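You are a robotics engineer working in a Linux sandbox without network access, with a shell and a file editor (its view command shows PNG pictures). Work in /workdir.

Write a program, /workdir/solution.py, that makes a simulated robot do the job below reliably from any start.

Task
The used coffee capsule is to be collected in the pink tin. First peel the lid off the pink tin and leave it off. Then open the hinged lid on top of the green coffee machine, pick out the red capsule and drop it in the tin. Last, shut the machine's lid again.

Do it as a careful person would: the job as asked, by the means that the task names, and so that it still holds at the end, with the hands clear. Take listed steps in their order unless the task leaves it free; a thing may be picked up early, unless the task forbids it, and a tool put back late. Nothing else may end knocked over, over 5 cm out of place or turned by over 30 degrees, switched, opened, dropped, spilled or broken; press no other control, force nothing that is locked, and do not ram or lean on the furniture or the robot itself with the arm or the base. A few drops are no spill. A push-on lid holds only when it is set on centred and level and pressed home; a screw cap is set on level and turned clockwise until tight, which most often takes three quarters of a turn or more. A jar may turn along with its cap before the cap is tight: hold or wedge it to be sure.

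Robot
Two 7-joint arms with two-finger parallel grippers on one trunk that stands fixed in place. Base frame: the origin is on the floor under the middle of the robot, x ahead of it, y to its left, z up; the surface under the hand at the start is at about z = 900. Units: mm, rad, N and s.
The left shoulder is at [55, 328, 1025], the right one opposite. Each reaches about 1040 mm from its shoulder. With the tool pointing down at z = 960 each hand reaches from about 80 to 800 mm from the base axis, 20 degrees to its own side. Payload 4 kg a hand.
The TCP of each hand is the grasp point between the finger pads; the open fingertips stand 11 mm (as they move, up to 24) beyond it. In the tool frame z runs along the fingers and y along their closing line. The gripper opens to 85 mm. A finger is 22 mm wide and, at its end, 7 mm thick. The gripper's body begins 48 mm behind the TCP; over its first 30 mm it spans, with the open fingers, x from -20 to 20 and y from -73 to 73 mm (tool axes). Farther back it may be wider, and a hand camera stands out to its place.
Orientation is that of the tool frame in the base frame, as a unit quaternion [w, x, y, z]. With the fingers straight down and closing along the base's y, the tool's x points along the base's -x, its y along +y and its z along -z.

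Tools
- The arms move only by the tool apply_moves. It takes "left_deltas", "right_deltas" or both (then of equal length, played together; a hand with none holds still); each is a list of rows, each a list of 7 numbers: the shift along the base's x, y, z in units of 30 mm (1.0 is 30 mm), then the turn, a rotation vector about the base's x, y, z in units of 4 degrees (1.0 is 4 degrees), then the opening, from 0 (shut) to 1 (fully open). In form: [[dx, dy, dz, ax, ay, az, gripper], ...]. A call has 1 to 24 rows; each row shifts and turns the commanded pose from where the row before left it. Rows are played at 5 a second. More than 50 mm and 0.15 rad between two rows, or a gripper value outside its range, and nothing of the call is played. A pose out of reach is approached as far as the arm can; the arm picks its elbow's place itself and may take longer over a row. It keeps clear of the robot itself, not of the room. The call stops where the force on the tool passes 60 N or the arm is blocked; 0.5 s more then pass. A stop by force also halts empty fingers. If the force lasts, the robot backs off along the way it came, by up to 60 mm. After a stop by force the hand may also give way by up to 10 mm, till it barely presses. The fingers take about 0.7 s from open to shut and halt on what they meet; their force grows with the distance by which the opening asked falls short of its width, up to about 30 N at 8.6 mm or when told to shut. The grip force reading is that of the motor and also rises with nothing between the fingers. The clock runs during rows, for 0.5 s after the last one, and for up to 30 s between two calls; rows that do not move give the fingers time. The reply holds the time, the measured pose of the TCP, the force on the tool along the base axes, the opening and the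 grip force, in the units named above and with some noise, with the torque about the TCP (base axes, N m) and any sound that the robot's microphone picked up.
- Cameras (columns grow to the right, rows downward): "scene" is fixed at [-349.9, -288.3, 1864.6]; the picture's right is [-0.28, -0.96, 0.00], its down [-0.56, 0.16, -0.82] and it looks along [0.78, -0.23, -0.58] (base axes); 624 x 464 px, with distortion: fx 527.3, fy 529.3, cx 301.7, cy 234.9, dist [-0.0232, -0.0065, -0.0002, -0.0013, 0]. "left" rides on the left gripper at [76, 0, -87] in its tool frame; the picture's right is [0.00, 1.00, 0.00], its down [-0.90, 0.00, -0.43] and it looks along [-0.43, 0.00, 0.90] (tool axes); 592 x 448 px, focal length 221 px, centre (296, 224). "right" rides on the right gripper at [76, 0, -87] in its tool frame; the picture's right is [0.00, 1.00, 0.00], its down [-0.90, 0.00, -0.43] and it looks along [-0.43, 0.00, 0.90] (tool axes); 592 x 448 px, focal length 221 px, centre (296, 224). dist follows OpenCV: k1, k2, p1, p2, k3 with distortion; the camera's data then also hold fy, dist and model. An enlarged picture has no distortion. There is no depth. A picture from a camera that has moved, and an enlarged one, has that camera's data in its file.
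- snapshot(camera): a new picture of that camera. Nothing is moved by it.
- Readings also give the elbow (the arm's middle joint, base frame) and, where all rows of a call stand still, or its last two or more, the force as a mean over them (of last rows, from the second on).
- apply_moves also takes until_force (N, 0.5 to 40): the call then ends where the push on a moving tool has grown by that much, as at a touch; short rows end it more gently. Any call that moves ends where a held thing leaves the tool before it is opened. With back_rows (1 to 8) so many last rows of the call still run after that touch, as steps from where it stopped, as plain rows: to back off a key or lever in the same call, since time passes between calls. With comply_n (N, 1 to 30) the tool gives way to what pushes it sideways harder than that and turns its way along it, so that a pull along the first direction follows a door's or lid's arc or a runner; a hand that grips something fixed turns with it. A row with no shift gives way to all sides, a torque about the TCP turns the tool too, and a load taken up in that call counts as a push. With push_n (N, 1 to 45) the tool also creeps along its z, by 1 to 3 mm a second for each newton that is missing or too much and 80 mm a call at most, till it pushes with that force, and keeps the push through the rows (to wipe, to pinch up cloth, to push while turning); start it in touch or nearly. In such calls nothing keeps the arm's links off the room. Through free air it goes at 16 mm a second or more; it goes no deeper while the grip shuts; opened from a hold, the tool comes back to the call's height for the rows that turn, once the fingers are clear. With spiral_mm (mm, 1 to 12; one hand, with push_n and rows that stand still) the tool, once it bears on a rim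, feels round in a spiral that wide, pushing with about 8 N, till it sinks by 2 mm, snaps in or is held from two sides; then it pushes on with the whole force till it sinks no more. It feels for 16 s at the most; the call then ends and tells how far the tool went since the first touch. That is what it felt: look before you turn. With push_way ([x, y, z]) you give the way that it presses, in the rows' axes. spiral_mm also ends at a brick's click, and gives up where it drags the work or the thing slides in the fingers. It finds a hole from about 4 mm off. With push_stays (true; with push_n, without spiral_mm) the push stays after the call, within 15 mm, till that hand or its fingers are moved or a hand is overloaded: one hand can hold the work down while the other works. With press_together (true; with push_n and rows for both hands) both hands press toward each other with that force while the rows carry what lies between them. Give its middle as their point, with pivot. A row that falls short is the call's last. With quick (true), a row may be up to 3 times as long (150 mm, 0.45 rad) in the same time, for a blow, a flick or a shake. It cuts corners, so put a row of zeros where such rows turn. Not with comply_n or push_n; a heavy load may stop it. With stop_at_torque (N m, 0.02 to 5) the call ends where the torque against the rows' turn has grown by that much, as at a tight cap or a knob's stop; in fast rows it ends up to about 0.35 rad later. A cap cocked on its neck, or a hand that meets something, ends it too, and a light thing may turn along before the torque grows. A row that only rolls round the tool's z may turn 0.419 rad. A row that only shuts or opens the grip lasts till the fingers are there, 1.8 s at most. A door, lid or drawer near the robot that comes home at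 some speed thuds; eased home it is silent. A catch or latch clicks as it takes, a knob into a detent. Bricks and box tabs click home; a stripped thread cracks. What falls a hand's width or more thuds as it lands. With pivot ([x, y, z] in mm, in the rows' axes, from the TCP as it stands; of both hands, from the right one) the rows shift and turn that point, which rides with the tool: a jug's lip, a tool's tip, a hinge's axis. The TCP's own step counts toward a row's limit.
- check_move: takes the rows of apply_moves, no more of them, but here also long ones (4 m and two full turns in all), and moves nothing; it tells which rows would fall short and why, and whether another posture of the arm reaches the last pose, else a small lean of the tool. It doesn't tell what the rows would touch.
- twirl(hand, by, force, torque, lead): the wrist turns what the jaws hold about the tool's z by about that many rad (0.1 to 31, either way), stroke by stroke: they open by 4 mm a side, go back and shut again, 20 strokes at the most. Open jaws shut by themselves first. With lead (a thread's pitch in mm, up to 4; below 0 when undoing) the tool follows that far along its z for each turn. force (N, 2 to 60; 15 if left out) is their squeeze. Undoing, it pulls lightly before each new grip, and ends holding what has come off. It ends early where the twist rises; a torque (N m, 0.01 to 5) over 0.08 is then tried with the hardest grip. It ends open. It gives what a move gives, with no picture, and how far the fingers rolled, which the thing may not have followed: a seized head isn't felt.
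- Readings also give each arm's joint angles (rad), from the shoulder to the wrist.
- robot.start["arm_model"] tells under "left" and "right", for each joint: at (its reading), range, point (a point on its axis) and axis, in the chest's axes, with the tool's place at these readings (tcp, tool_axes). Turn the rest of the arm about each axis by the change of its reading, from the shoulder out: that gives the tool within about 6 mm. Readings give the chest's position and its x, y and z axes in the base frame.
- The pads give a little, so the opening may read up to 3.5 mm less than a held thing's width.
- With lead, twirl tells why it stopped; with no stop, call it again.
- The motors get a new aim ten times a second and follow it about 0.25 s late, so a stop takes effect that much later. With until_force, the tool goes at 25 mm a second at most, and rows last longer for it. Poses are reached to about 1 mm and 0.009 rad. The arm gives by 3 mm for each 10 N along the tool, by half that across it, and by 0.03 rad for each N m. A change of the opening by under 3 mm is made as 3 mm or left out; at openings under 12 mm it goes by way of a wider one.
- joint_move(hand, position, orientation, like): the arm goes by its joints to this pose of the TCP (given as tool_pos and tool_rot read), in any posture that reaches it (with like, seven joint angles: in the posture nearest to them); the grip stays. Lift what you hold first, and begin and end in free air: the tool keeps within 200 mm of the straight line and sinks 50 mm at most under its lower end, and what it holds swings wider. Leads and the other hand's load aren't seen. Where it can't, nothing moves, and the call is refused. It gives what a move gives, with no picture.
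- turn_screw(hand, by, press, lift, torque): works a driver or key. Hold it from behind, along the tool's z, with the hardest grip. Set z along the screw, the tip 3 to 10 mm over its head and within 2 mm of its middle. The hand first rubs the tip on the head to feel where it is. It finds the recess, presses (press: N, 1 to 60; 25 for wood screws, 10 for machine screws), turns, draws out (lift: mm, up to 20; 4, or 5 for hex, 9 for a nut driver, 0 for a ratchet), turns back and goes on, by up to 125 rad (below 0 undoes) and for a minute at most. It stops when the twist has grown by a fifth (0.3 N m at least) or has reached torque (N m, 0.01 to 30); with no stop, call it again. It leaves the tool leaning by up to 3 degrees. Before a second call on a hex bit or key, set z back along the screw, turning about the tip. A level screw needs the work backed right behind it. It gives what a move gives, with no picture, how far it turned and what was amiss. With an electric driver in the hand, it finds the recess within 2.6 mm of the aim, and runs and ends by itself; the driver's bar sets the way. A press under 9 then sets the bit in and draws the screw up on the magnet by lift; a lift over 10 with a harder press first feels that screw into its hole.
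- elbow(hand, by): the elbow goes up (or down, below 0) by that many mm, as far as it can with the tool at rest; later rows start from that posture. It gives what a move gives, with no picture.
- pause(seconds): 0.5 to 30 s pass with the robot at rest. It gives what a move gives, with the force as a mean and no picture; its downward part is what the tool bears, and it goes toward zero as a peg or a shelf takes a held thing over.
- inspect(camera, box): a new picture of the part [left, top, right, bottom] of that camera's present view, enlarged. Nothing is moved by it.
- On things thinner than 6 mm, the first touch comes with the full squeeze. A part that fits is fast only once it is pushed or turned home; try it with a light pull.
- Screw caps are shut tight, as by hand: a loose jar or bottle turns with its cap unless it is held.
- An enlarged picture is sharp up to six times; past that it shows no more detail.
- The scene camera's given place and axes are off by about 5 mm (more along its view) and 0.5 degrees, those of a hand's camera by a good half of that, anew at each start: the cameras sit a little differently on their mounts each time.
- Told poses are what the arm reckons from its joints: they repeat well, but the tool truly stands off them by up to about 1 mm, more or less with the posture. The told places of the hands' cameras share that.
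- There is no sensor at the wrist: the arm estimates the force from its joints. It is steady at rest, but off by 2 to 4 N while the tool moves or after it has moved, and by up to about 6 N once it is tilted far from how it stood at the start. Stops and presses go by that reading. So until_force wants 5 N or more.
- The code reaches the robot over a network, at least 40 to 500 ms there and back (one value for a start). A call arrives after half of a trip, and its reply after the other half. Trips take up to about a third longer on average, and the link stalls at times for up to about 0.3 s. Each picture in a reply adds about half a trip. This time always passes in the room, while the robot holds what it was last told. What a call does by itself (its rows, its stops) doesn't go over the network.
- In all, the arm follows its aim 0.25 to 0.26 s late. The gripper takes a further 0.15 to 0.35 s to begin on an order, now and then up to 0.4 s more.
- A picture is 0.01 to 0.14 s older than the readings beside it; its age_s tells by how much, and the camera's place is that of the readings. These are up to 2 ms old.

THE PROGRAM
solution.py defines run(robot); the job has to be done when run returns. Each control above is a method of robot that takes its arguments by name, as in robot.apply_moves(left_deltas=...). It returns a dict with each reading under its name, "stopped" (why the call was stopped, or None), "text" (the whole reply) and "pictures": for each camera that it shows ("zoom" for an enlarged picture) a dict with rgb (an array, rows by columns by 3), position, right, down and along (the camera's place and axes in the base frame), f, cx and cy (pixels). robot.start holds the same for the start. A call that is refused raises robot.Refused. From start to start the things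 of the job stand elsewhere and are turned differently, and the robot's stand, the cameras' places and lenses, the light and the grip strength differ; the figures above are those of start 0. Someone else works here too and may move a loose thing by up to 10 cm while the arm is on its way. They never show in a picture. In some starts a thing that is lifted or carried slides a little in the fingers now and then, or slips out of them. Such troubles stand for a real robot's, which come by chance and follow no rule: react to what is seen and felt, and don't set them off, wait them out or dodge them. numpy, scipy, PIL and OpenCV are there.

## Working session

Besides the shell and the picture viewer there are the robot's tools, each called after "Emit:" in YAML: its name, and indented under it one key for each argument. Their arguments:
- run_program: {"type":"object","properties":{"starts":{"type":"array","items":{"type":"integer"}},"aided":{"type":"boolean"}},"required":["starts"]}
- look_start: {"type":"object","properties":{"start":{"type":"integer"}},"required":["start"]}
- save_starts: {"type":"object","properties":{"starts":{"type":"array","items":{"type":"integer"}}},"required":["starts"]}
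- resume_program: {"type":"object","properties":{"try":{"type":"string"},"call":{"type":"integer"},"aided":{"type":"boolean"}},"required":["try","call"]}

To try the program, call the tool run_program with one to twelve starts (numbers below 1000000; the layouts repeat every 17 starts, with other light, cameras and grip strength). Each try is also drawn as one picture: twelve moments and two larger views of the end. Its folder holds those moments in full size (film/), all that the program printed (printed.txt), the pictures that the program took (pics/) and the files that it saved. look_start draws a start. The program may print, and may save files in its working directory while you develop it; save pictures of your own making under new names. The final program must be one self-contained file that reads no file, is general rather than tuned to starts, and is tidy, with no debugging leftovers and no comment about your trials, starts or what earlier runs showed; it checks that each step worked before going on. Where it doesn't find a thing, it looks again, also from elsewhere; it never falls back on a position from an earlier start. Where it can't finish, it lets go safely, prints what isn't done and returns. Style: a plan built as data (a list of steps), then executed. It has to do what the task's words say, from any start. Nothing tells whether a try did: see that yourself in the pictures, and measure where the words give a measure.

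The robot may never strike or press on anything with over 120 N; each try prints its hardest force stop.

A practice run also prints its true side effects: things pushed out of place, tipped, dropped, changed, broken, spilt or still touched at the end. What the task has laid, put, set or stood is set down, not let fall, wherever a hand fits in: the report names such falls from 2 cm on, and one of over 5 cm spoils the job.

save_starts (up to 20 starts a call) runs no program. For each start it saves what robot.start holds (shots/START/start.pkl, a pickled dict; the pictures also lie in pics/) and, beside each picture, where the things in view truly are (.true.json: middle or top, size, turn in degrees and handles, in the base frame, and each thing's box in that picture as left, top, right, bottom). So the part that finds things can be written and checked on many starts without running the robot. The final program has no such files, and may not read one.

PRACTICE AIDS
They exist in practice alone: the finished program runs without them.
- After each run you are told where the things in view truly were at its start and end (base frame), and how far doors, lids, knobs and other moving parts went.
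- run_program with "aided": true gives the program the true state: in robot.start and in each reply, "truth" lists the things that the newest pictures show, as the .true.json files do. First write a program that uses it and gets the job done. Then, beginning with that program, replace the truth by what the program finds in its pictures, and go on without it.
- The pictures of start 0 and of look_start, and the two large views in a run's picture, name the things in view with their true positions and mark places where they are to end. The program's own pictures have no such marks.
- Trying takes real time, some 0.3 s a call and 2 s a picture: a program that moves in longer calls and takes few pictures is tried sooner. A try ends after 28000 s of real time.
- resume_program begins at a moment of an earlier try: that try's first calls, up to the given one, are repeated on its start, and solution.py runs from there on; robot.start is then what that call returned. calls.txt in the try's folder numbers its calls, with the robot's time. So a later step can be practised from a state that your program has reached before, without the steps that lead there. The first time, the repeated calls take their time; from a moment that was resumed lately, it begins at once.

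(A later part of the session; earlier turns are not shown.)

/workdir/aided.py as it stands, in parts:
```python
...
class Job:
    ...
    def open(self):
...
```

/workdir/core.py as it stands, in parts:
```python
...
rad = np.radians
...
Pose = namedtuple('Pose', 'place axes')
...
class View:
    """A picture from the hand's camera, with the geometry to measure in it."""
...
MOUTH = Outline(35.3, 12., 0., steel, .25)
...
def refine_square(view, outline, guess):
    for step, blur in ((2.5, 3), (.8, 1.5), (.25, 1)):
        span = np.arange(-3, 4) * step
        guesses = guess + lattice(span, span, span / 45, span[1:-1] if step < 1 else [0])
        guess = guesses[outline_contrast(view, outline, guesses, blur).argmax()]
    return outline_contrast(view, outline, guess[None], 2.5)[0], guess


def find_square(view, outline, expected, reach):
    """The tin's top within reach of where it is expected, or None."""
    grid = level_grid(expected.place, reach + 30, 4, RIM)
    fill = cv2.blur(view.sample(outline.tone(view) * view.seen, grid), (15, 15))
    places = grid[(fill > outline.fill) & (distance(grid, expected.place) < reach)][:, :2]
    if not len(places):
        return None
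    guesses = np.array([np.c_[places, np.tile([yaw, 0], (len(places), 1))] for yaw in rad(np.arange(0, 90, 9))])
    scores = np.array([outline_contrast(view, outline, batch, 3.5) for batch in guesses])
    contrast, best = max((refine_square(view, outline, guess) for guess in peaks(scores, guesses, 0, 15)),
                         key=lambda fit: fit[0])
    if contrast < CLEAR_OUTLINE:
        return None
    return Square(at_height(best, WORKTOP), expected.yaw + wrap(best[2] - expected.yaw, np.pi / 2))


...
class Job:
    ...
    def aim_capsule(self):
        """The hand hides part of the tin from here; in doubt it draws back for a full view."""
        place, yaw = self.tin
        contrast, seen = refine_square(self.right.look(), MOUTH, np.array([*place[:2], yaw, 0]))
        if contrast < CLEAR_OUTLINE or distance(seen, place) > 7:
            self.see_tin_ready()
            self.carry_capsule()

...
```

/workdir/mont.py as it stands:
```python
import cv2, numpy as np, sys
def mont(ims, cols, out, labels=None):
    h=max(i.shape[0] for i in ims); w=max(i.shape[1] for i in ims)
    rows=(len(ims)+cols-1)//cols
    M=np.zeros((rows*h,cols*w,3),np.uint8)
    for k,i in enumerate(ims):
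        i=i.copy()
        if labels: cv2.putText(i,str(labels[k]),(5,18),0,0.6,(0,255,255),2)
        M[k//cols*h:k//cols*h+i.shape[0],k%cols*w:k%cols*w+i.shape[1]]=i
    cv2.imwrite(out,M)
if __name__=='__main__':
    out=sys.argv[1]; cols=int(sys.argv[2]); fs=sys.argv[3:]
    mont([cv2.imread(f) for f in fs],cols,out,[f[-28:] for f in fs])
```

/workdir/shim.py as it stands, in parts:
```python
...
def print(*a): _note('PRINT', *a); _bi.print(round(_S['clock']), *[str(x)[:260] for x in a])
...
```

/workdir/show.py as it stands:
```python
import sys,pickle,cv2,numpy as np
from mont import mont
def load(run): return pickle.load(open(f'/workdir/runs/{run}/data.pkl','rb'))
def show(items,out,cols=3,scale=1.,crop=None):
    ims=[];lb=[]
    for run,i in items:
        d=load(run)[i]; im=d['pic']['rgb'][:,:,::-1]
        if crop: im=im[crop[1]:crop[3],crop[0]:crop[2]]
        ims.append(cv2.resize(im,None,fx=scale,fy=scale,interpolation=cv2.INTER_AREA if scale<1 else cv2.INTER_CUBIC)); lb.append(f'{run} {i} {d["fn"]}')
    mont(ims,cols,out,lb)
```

Emit:
run_program:
  starts: [11,35,42,43,44,54]
  aided: true

```text
start 11: the program ran to its end; ended at 166 s after 90 calls; force stops 0; side effects: none; picture: runs/026_start11/film.png
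truly, at the start (base frame, mm): tea tin middle [388.0, -465.0, 956.0], turned -173.0 degrees; capsule lid middle [777.0, -532.0, 1113.0], turned to -0.0 degrees (shut 0.0, open 95.0); lid middle [388.0, -465.0, 1007.0], turned -173.0 degrees; waste knob middle [518.0, 229.0, 908.0], turned to -0.0 degrees (shut 0.0, open 70.0); teacup middle [370.0, -707.0, 931.0], turned -154.0 degrees
truly, at the end (base frame, mm): tea tin middle [388.0, -465.0, 956.0], turned -174.0 degrees; capsule lid middle [777.0, -532.0, 1113.0], turned to -0.0 degrees (shut 0.0, open 95.0); cup stand middle [739.0, -492.0, 920.0], turned -137.0 degrees; kitchen roll middle [917.0, -437.0, 1040.0], turned -90.0 degrees; waste knob middle [518.0, 229.0, 908.0], turned to -0.0 degrees (shut 0.0, open 70.0); large cup button middle [854.0, -633.0, 1130.0], slid to -0.0 (shut 0.0, open 2.0); small cup button middle [872.0, -616.0, 1130.0], slid to -0.0 (shut 0.0, open 2.0); coffee machine middle [835.0, -595.0, 1014.0], turned -137.0 degrees; small white pot middle [761.0, -562.0, 1445.0], turned -90.0 degrees; charger cord middle [964.0, -504.0, 1079.0]; slatted wooden block middle [953.0, -283.0, 1031.0], turned -91.0 degrees; sweetener box middle [816.0, -559.0, 1451.0], turned -165.0 degrees; honey jar middle [713.0, -615.0, 1471.0], turned -145.0 degrees; kitchen roll holder middle [917.0, -437.0, 1064.0], turned -104.0 degrees; small cream jug middle [868.0, -540.0, 1455.0], turned -118.0 degrees; ristretto coffee capsule middle [816.0, -559.0, 1482.0], turned -90.0 degrees
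truly, parts that move: capsule lid turns from 0 (shut) to 95 (open) degrees: -0 at the start, -0 to 94.8 on the way, -0 at the end; waste knob turns from 0 (shut) to 70 (open) degrees: -0 at the start, -0 to -0 on the way, -0 at the end; frother button slides from 0 (shut) to 2 (open) mm: -0 at the start, -0 to -0 on the way, -0 at the end; large cup button slides from 0 (shut) to 2 (open) mm: -0 at the start, -0 to -0 on the way, -0 at the end; small cup button slides from 0 (shut) to 2 (open) mm: -0 at the start, -0 to -0 on the way, -0 at the end
55 FAULT lay the lid 0.73 [222.3, -483.1, 1044.2]
61 Could not lay the lid aside: the held thing left the tool (injected)
126 FAULT belief carry the capsule to the tin [-48.4   8.3   0. ]
166 Done: the capsule is in the open tin and the machine's lid is shut.

start 35: the program ran to its end; ended at 184 s after 103 calls; force stops 0; side effects: none; picture: runs/026_start35/film.png
truly, at the start (base frame, mm): tea tin middle [273.0, -632.0, 956.0], turned 92.0 degrees; capsule lid middle [727.0, -582.0, 1113.0], turned to -0.0 degrees (shut 0.0, open 95.0); waste knob middle [468.0, 179.0, 908.0], turned to -0.0 degrees (shut 0.0, open 70.0); lid middle [273.0, -632.0, 1007.0], turned 92.0 degrees; cup stand middle [689.0, -542.0, 920.0], turned -137.0 degrees; tap spout middle [762.0, 133.0, 1148.0], turned to 0.0 degrees (shut -15.0, open 95.0)
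truly, at the end (base frame, mm): tea tin middle [272.0, -634.0, 956.0], turned 91.0 degrees; capsule lid middle [727.0, -582.0, 1113.0], turned to -0.0 degrees (shut 0.0, open 95.0); cup stand middle [689.0, -542.0, 920.0], turned -137.0 degrees; kitchen roll middle [867.0, -487.0, 1040.0], turned -90.0 degrees; waste knob middle [468.0, 179.0, 908.0], turned to -0.0 degrees (shut 0.0, open 70.0); large cup button middle [804.0, -683.0, 1130.0], slid to -0.0 (shut 0.0, open 2.0); small cup button middle [822.0, -666.0, 1130.0], slid to -0.0 (shut 0.0, open 2.0); coffee machine middle [785.0, -645.0, 1014.0], turned -137.0 degrees; small white pot middle [711.0, -612.0, 1445.0], turned -90.0 degrees; lid middle [418.0, -584.0, 909.0], turned 89.0 degrees; charger cord middle [914.0, -554.0, 1079.0]; slatted wooden block middle [903.0, -333.0, 1031.0], turned -91.0 degrees; sweetener box middle [766.0, -609.0, 1451.0], turned -165.0 degrees; honey jar middle [663.0, -665.0, 1471.0], turned -145.0 degrees; kitchen roll holder middle [867.0, -487.0, 1064.0], turned -104.0 degrees; small cream jug middle [818.0, -590.0, 1455.0], turned -118.0 degrees
truly, parts that move: capsule lid turns from 0 (shut) to 95 (open) degrees: -0 at the start, -0 to 94.7 on the way, -0 at the end; waste knob turns from 0 (shut) to 70 (open) degrees: -0 at the start, -0 to -0 on the way, -0 at the end; tap spout turns from -15 (shut) to 95 (open) degrees: 0 at the start, 0 to 0 on the way, 0 at the end; frother button slides from 0 (shut) to 2 (open) mm: -0 at the start, -0 to -0 on the way, -0 at the end; large cup button slides from 0 (shut) to 2 (open) mm: -0 at the start, -0 to -0 on the way, -0 at the end; small cup button slides from 0 (shut) to 2 (open) mm: -0 at the start, -0 to -0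 on the way, -0 at the end
58 FAULT lay the lid 0.82 [431.0, -593.0, 1043.2]
65 Could not lay the lid aside: the held thing left the tool (injected)
145 FAULT belief carry the capsule to the tin [56.8 37.1  0. ]
184 Done: the capsule is in the open tin and the machine's lid is shut.

start 42: the program ran to its end; ended at 172 s after 91 calls; force stops 0; side effects: none; picture: runs/026_start42/film.png
truly, at the start (base frame, mm): tea tin middle [451.0, -428.0, 956.0], turned 168.0 degrees; capsule lid middle [777.0, -532.0, 1113.0], turned to -0.0 degrees (shut 0.0, open 95.0); lid middle [451.0, -428.0, 1007.0], turned 168.0 degrees; waste knob middle [518.0, 229.0, 908.0], turned to -0.0 degrees (shut 0.0, open 70.0); teacup middle [253.0, -606.0, 931.0], turned -154.0 degrees; espresso cup middle [329.0, -730.0, 928.0], turned -144.0 degrees
truly, at the end (base frame, mm): tea tin middle [454.0, -429.0, 956.0], turned 168.0 degrees; capsule lid middle [777.0, -532.0, 1113.0], turned to -0.0 degrees (shut 0.0, open 95.0); cup stand middle [739.0, -492.0, 920.0], turned -137.0 degrees; kitchen roll middle [917.0, -437.0, 1040.0], turned -90.0 degrees; waste knob middle [518.0, 229.0, 908.0], turned to -0.0 degrees (shut 0.0, open 70.0); small cup button middle [872.0, -616.0, 1130.0], slid to -0.0 (shut 0.0, open 2.0); large cup button middle [854.0, -633.0, 1130.0], slid to -0.0 (shut 0.0, open 2.0); coffee machine middle [835.0, -595.0, 1014.0], turned -137.0 degrees; small white pot middle [761.0, -562.0, 1445.0], turned -90.0 degrees; charger cord middle [964.0, -504.0, 1079.0]; slatted wooden block middle [953.0, -283.0, 1031.0], turned -91.0 degrees; sweetener box middle [816.0, -559.0, 1451.0], turned -165.0 degrees; honey jar middle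 [713.0, -615.0, 1471.0], turned -145.0 degrees; lid middle [420.0, -536.0, 909.0], turned 159.0 degrees; kitchen roll holder middle [917.0, -437.0, 1064.0], turned -104.0 degrees; small cream jug middle [868.0, -540.0, 1455.0], turned -118.0 degrees
truly, parts that move: capsule lid turns from 0 (shut) to 95 (open) degrees: -0 at the start, -0 to 95 on the way, -0 at the end; waste knob turns from 0 (shut) to 70 (open) degrees: -0 at the start, -0 to -0 on the way, -0 at the end; frother button slides from 0 (shut) to 2 (open) mm: -0 at the start, -0 to -0 on the way, -0 at the end; small cup button slides from 0 (shut) to 2 (open) mm: -0 at the start, -0 to -0 on the way, -0 at the end; large cup button slides from 0 (shut) to 2 (open) mm: -0 at the start, -0 to -0 on the way, -0 at the end
56 FAULT lay the lid 0.7 [419.6, -592.1, 1043.7]
63 Could not lay the lid aside: the held thing left the tool (injected)
134 FAULT belief carry the capsule to the tin [26.9 83.5  0. ]
172 Done: the capsule is in the open tin and the machine's lid is shut.

start 43: the program ran to its end; ended at 183 s after 91 calls; force stops 0; side effects: none; picture: runs/026_start43/film.png
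truly, at the start (base frame, mm): tea tin middle [356.0, -520.0, 956.0], turned -159.0 degrees; capsule lid middle [777.0, -532.0, 1113.0], turned to -0.0 degrees (shut 0.0, open 95.0); lid middle [356.0, -520.0, 1007.0], turned -159.0 degrees; waste knob middle [518.0, 229.0, 908.0], turned to -0.0 degrees (shut 0.0, open 70.0); teacup middle [253.0, -663.0, 931.0], turned -154.0 degrees
truly, at the end (base frame, mm): tea tin middle [357.0, -520.0, 956.0], turned -159.0 degrees; capsule lid middle [777.0, -532.0, 1113.0], turned to -0.0 degrees (shut 0.0, open 95.0); cup stand middle [739.0, -492.0, 920.0], turned -137.0 degrees; kitchen roll middle [917.0, -437.0, 1040.0], turned -90.0 degrees; waste knob middle [518.0, 229.0, 908.0], turned to -0.0 degrees (shut 0.0, open 70.0); small cup button middle [872.0, -616.0, 1130.0], slid to -0.0 (shut 0.0, open 2.0); large cup button middle [854.0, -633.0, 1130.0], slid to -0.0 (shut 0.0, open 2.0); coffee machine middle [835.0, -595.0, 1014.0], turned -137.0 degrees; small white pot middle [761.0, -562.0, 1445.0], turned -90.0 degrees; charger cord middle [964.0, -504.0, 1079.0]; slatted wooden block middle [953.0, -283.0, 1031.0], turned -91.0 degrees; lid middle [410.0, -445.0, 909.0], turned -164.0 degrees; sweetener box middle [816.0, -559.0, 1451.0], turned -165.0 degrees; honey jar middle [713.0, -615.0, 1471.0], turned -145.0 degrees; kitchen roll holder middle [917.0, -437.0, 1064.0], turned -104.0 degrees; small cream jug middle [868.0, -540.0, 1455.0], turned -118.0 degrees
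truly, parts that move: capsule lid turns from 0 (shut) to 95 (open) degrees: -0 at the start, -0 to 94.9 on the way, -0 at the end; waste knob turns from 0 (shut) to 70 (open) degrees: -0 at the start, -0 to -0 on the way, -0 at the end; large cup button slides from 0 (shut) to 2 (open) mm: -0 at the start, -0 to -0 on the way, -0 at the end; small cup button slides from 0 (shut) to 2 (open) mm: -0 at the start, -0 to -0 on the way, -0 at the end; frother button slides from 0 (shut) to 2 (open) mm: -0 at the start, -0 to -0 on the way, -0 at the end
58 FAULT lay the lid 0.56 [485.7, -439.1, 1043.0]
65 Could not lay the lid aside: the held thing left the tool (injected)
139 FAULT belief carry the capsule to the tin [ -4.6 -69.    0. ]
183 Done: the capsule is in the open tin and the machine's lid is shut.

start 44: the program ran to its end; ended at 195 s after 100 calls; force stops 0; side effects: none; picture: runs/026_start44/film.png
truly, at the start (base frame, mm): tea tin middle [396.0, -420.0, 956.0], turned 54.0 degrees; capsule lid middle [777.0, -532.0, 1113.0], turned to -0.0 degrees (shut 0.0, open 95.0); lid middle [396.0, -420.0, 1007.0], turned 54.0 degrees; waste knob middle [518.0, 229.0, 908.0], turned to -0.0 degrees (shut 0.0, open 70.0); teacup middle [253.0, -677.0, 931.0], turned -154.0 degrees
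truly, at the end (base frame, mm): tea tin middle [396.0, -420.0, 956.0], turned 69.0 degrees; capsule lid middle [777.0, -532.0, 1113.0], turned to -0.0 degrees (shut 0.0, open 95.0); cup stand middle [739.0, -492.0, 920.0], turned -137.0 degrees; kitchen roll middle [917.0, -437.0, 1040.0], turned -90.0 degrees; waste knob middle [518.0, 229.0, 908.0], turned to -0.0 degrees (shut 0.0, open 70.0); small cup button middle [872.0, -616.0, 1130.0], slid to -0.0 (shut 0.0, open 2.0); large cup button middle [854.0, -633.0, 1130.0], slid to -0.0 (shut 0.0, open 2.0); coffee machine middle [835.0, -595.0, 1014.0], turned -137.0 degrees; small white pot middle [761.0, -562.0, 1445.0], turned -90.0 degrees; charger cord middle [964.0, -504.0, 1079.0]; slatted wooden block middle [953.0, -283.0, 1031.0], turned -91.0 degrees; sweetener box middle [816.0, -559.0, 1451.0], turned -165.0 degrees; honey jar middle [713.0, -615.0, 1471.0], turned -145.0 degrees; kitchen roll holder middle [917.0, -437.0, 1064.0], turned -104.0 degrees; small cream jug middle [868.0, -540.0, 1455.0], turned -118.0 degrees; ristretto coffee capsule middle [816.0, -559.0, 1482.0], turned -90.0 degrees
truly, parts that move: capsule lid turns from 0 (shut) to 95 (open) degrees: -0 at the start, -0 to 94.4 on the way, -0 at the end; waste knob turns from 0 (shut) to 70 (open) degrees: -0 at the start, -0 to -0 on the way, -0 at the end; large cup button slides from 0 (shut) to 2 (open) mm: -0 at the start, -0 to -0 on the way, -0 at the end; small cup button slides from 0 (shut) to 2 (open) mm: -0 at the start, -0 to -0 on the way, -0 at the end; frother button slides from 0 (shut) to 2 (open) mm: -0 at the start, -0 to -0 on the way, -0 at the end
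27 FAULT belief take the tin to where both hands reach it [-22.   34.2   0. ]
32 Could not take the tin to where both hands reach it: the tin is not under the hand as expected
79 FAULT lay the lid 0.25 [299.7, -474.1, 1042.7]
85 Could not lay the lid aside: the held thing left the tool (injected)
195 Done: the capsule is in the open tin and the machine's lid is shut.

start 54: the program ran to its end; ended at 221 s after 105 calls; force stops 0; side effects: none; picture: runs/026_start54/film.png
truly, at the start (base frame, mm): tea tin middle [184.0, -525.0, 956.0], turned 121.0 degrees; capsule lid middle [777.0, -532.0, 1113.0], turned to -0.0 degrees (shut 0.0, open 95.0); lid middle [184.0, -525.0, 1007.0], turned 121.0 degrees; teacup middle [120.0, -707.0, 931.0], turned -154.0 degrees; espresso cup middle [196.0, -831.0, 928.0], turned -144.0 degrees; waste knob middle [518.0, 229.0, 908.0], turned to -0.0 degrees (shut 0.0, open 70.0); espresso cup middle [105.0, -877.0, 928.0], turned 166.0 degrees; saucer middle [-27.0, -737.0, 910.0], turned -164.0 degrees; ramekin middle [260.0, -767.0, 1456.0], turned -165.0 degrees; mild roast coffee capsule middle [3.0, -883.0, 913.0], turned -90.0 degrees; mild roast coffee capsule middle [20.0, -942.0, 913.0], turned -90.0 degrees; strawberry jam jar middle [368.0, -748.0, 1484.0], turned -165.0 degrees
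truly, at the end (base frame, mm): tea tin middle [182.0, -526.0, 956.0], turned 119.0 degrees; capsule lid middle [777.0, -532.0, 1113.0], turned to -0.0 degrees (shut 0.0, open 95.0);  coffee capsule middle [170.0, -524.0, 917.0], turned 25.0 degrees; cup stand middle [739.0, -492.0, 920.0], turned -137.0 degrees; kitchen roll middle [917.0, -437.0, 1040.0], turned -90.0 degrees; waste knob middle [518.0, 229.0, 908.0], turned to -0.0 degrees (shut 0.0, open 70.0); small cup button middle [872.0, -616.0, 1130.0], slid to -0.0 (shut 0.0, open 2.0); large cup button middle [854.0, -633.0, 1130.0], slid to -0.0 (shut 0.0, open 2.0); coffee machine middle [835.0, -595.0, 1014.0], turned -137.0 degrees; small white pot middle [761.0, -562.0, 1445.0], turned -90.0 degrees; charger cord middle [964.0, -504.0, 1079.0]; slatted wooden block middle [953.0, -283.0, 1031.0], turned -91.0 degrees; sweetener box middle [816.0, -559.0, 1451.0], turned -165.0 degrees; honey jar middle [713.0, -615.0, 1471.0], turned -145.0 degrees; kitchen roll holder middle [917.0, -437.0, 1064.0], turned -104.0 degrees; small cream jug middle [868.0, -540.0, 1455.0], turned -118.0 degrees
truly, parts that move: capsule lid turns from 0 (shut) to 95 (open) degrees: -0 at the start, -0 to 95 on the way, -0 at the end; waste knob turns from 0 (shut) to 70 (open) degrees: -0 at the start, -0 to -0 on the way, -0 at the end; frother button slides from 0 (shut) to 2 (open) mm: -0 at the start, -0 to -0 on the way, -0 at the end; small cup button slides from 0 (shut) to 2 (open) mm: -0 at the start, -0 to -0 on the way, -0 at the end; large cup button slides from 0 (shut) to 2 (open) mm: -0 at the start, -0 to -0 on the way, -0 at the end
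73 FAULT lay the lid 0.96 [332.9, -598.1, 1043.1]
80 Could not lay the lid aside: the held thing left the tool (injected)
174 FAULT belief carry the capsule to the tin [-21.   89.9   0. ]
221 Done: the capsule is in the open tin and the machine's lid is shut.
```

```bash
cd /workdir && for s in 11 44 54; do grep -o "('lid', [^)]*)" runs/026_start$s/log.txt | uniq | tail -2 | tr '\n' ' '; echo; done; grep -n -i "moved" runs/016_start11/printed.txt; grep -n "look" runs/016_start11/log.txt | cut -c1-150 | sed -n 9,20p; cat > t18.py <<'E'
from core import *
import pickle,glob,sys
from mont import mont
np.set_printoptions(precision=2,suppress=True,linewidth=200)
ims=[]
for f in sorted(glob.glob(f'runs/{sys.argv[1]}_start*/data.pkl')):
    for d in pickle.load(open(f,'rb')):
        if d['fn']=='aim_capsule' and 'tea tin' in d['truth']:
            v=View(d['pic'],Pose(*d['pose']),d['width'],d['offset'])
            t=d['truth']['tea tin']; c=np.array(t['centre'],float)
            g=np.array([c[0],c[1],rad(t['yaw']),0])
            s,b=refine_square(v,MOUTH,g)
            print(f.split('/')[1],round(float(s),2),b[:2]-g[:2],'cap-tin',np.array(d['truth'][' coffee capsule']['centre'])-c)
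E
python t18.py 026
```

```text
('lid', [388.0, -465.0, 1007.0], -173.0, 0) ('lid', [289.0, -520.0, 909.0], -175.0, 0) 
('lid', [396.0, -420.0, 1007.0], 54.0, 0) ('lid', [268.0, -506.0, 909.0], -175.0, 180) 
('lid', [184.0, -525.0, 1007.0], 121.0, 0) ('lid', [319.0, -578.0, 909.0], 127.0, 0) 
24:  look tin_close [('tea tin', [388.0, -465.0, 956.0], 0), ('lid', [388.0, -465.0, 1007.0], 0), ('capsule lid', [777.0, -532.0, 1113.0], -0.0)]
29:  look left [('tea tin', [388.0, -465.0, 956.0], 0), ('lid', [388.0, -465.0, 1007.0], 0), ('capsule lid', [777.0, -532.0, 1113.0], -0.0)]
35:  look peeled [('tea tin', [388.0, -465.0, 956.0], 0), ('lid', [389.0, -465.0, 1038.0], 0), ('capsule lid', [777.0, -532.0, 1113.0], -0.0)]
43:  look lid_down [('tea tin', [388.0, -465.0, 956.0], 0), ('lid', [549.0, -526.0, 909.0], 0), ('capsule lid', [777.0, -532.0, 1113.0], -0.0)]
49:  look after_peel [('tea tin', [363.0, -383.0, 956.0], 0), ('lid', [549.0, -526.0, 909.0], 0), ('capsule lid', [777.0, -532.0, 1113.0], -0.0)]
52:  look machine_high [('tea tin', [363.0, -383.0, 956.0], 0), ('lid', [549.0, -526.0, 909.0], 0), ('capsule lid', [777.0, -532.0, 1113.0], -0.0)]
54:  look machine_low [('tea tin', [363.0, -383.0, 956.0], 0), ('lid', [549.0, -526.0, 909.0], 0), ('capsule lid', [777.0, -532.0, 1113.0], -0.0)]
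63:  look opened [('tea tin', [363.0, -383.0, 956.0], 0), ('lid', [549.0, -526.0, 909.0], 0), (' coffee capsule', [787.0, -543.0, 1085.0], 0), ('capsu
67:  look capsule [('tea tin', [363.0, -383.0, 956.0], 0), ('lid', [549.0, -526.0, 909.0], 0), (' coffee capsule', [787.0, -543.0, 1085.0], 0), ('caps
76:  look held [('tea tin', [363.0, -383.0, 956.0], 0), ('lid', [549.0, -526.0, 909.0], 0), (' coffee capsule', [696.0, -448.0, 1103.0], 0), ('capsule
78:  look open_mid [('tea tin', [363.0, -383.0, 956.0], 0), ('lid', [549.0, -526.0, 909.0], 0), (' coffee capsule', [299.0, -370.0, 1061.0], 64), ('ca
80:  look open_close [('tea tin', [363.0, -383.0, 956.0], 0), ('lid', [549.0, -526.0, 909.0], 0), (' coffee capsule', [355.0, -380.0, 1034.0], 84), ('
026_start11 0.86 [0. 0.] cap-tin [-49.  10. 101.]
026_start35 0.63 [-1.75 -4.5 ] cap-tin [51. 41. 96.]
026_start42 0.65 [ 0.55 -0.55] cap-tin [27. 86. 97.]
026_start43 0.61 [ 0.8 -0.1] cap-tin [ -4. -68.  99.]
026_start44 0.68 [-1.3   0.65] cap-tin [-3.  1. 99.]
026_start54 0.91 [-0.95  0.25] cap-tin [-23.  92.  98.]
```

```bash
cd /workdir && sed -n 43,49p runs/016_start11/log.txt | cut -c1-120; grep -n "look" runs/026_start44/log.txt | tail -6 | cut -c1-60; python -c "
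from show import *
D=load('026_start44'); i=[k for k,d in enumerate(D) if d['fn']=='aim_capsule'][0]
D2=load('026_start43'); j=[k for k,d in enumerate(D2) if d['fn']=='aim_capsule'][0]
show([('026_start44',i),('026_start43',j)],'m.png',2,1.5,(126,110,466,400))"
```

```text
  look lid_down [('tea tin', [388.0, -465.0, 956.0], 0), ('lid', [549.0, -526.0, 909.0], 0), ('capsule lid', [777.0, -53
  l 61.1 [ 386.1 -449.3  946.1] F [-2.5  0.8 -0.3] T [-0.03, -0.28, 0.33] w 85.1 q [ 0.8  1.  -0.5  1.4  0.7 -0.3 -0.2] 
  l 63.2 [ 378.2 -385.3  972.5] F [-2.   1.5  0.9] T [0.21, -0.37, 0.28] w 85.1 q [ 0.7  0.9 -0.5  1.6  0.7 -0.4 -0.1] e
  l 64.3 [ 373.8 -348.1 1017.2] F [-2.9  0.5  0.2] T [0.23, -0.33, 0.18] w 85.1 q [ 0.6  0.7 -0.5  1.7  0.7 -0.3 -0.2] e
  l 69.9 [ 379.4  271.3 1180.5] F [ 0.4  0.8 -0.6] T [-0.14, -0.09, -0.06] w 85.1 q [ 0.1 -0.2 -0.1  1.7 -0.   1.3  0. ]
  r 73.0 [ 340.4 -445.6 1075.1] F [ 0.5 -1.2  1. ] T [0.21, -0.01, 0.02] w 85.1 q [-2.1  0.5 -2.3  2.   0.6  1.2 -0.7] e
  look after_peel [('tea tin', [363.0, -383.0, 956.0], 0), ('lid', [549.0, -526.0, 909.0], 0), ('capsule lid', [777.0, -
122:  look 19 aim_capsule [('tea tin', [396.0, -420.0, 956.0
124:  look 20 sight_tin [('tea tin', [396.0, -420.0, 956.0],
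133:  look 21 sight_tin [('tea tin', [396.0, -420.0, 956.0],
135:STEP look at the open machine
137:  look 22 measure_machine [('tea tin', [396.0, -420.0, 9
148:  look 23 shut_machine [('tea tin', [396.0, -420.0, 956.
```

View /workdir/m.png

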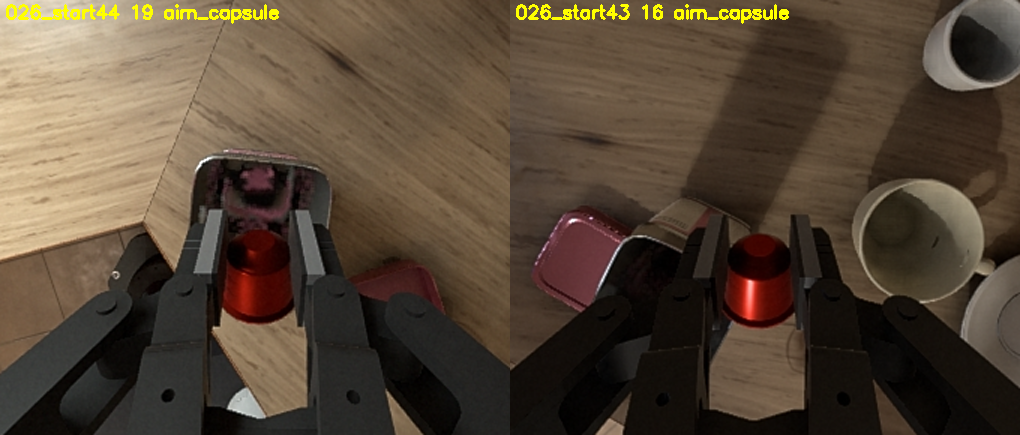

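```bash
cd /workdir && sed -i 's/if contrast < CLEAR_OUTLINE or distance(seen, place) > 7:/if contrast < .6 or distance(seen, place) > 7:/; s/if contrast < CLEAR_OUTLINE:/if contrast < .68:/; /^CLEAR_OUTLINE/d' core.py && cat core.py shim.py > solution.py; python -c "import solution"
```

```text
(no output)
```

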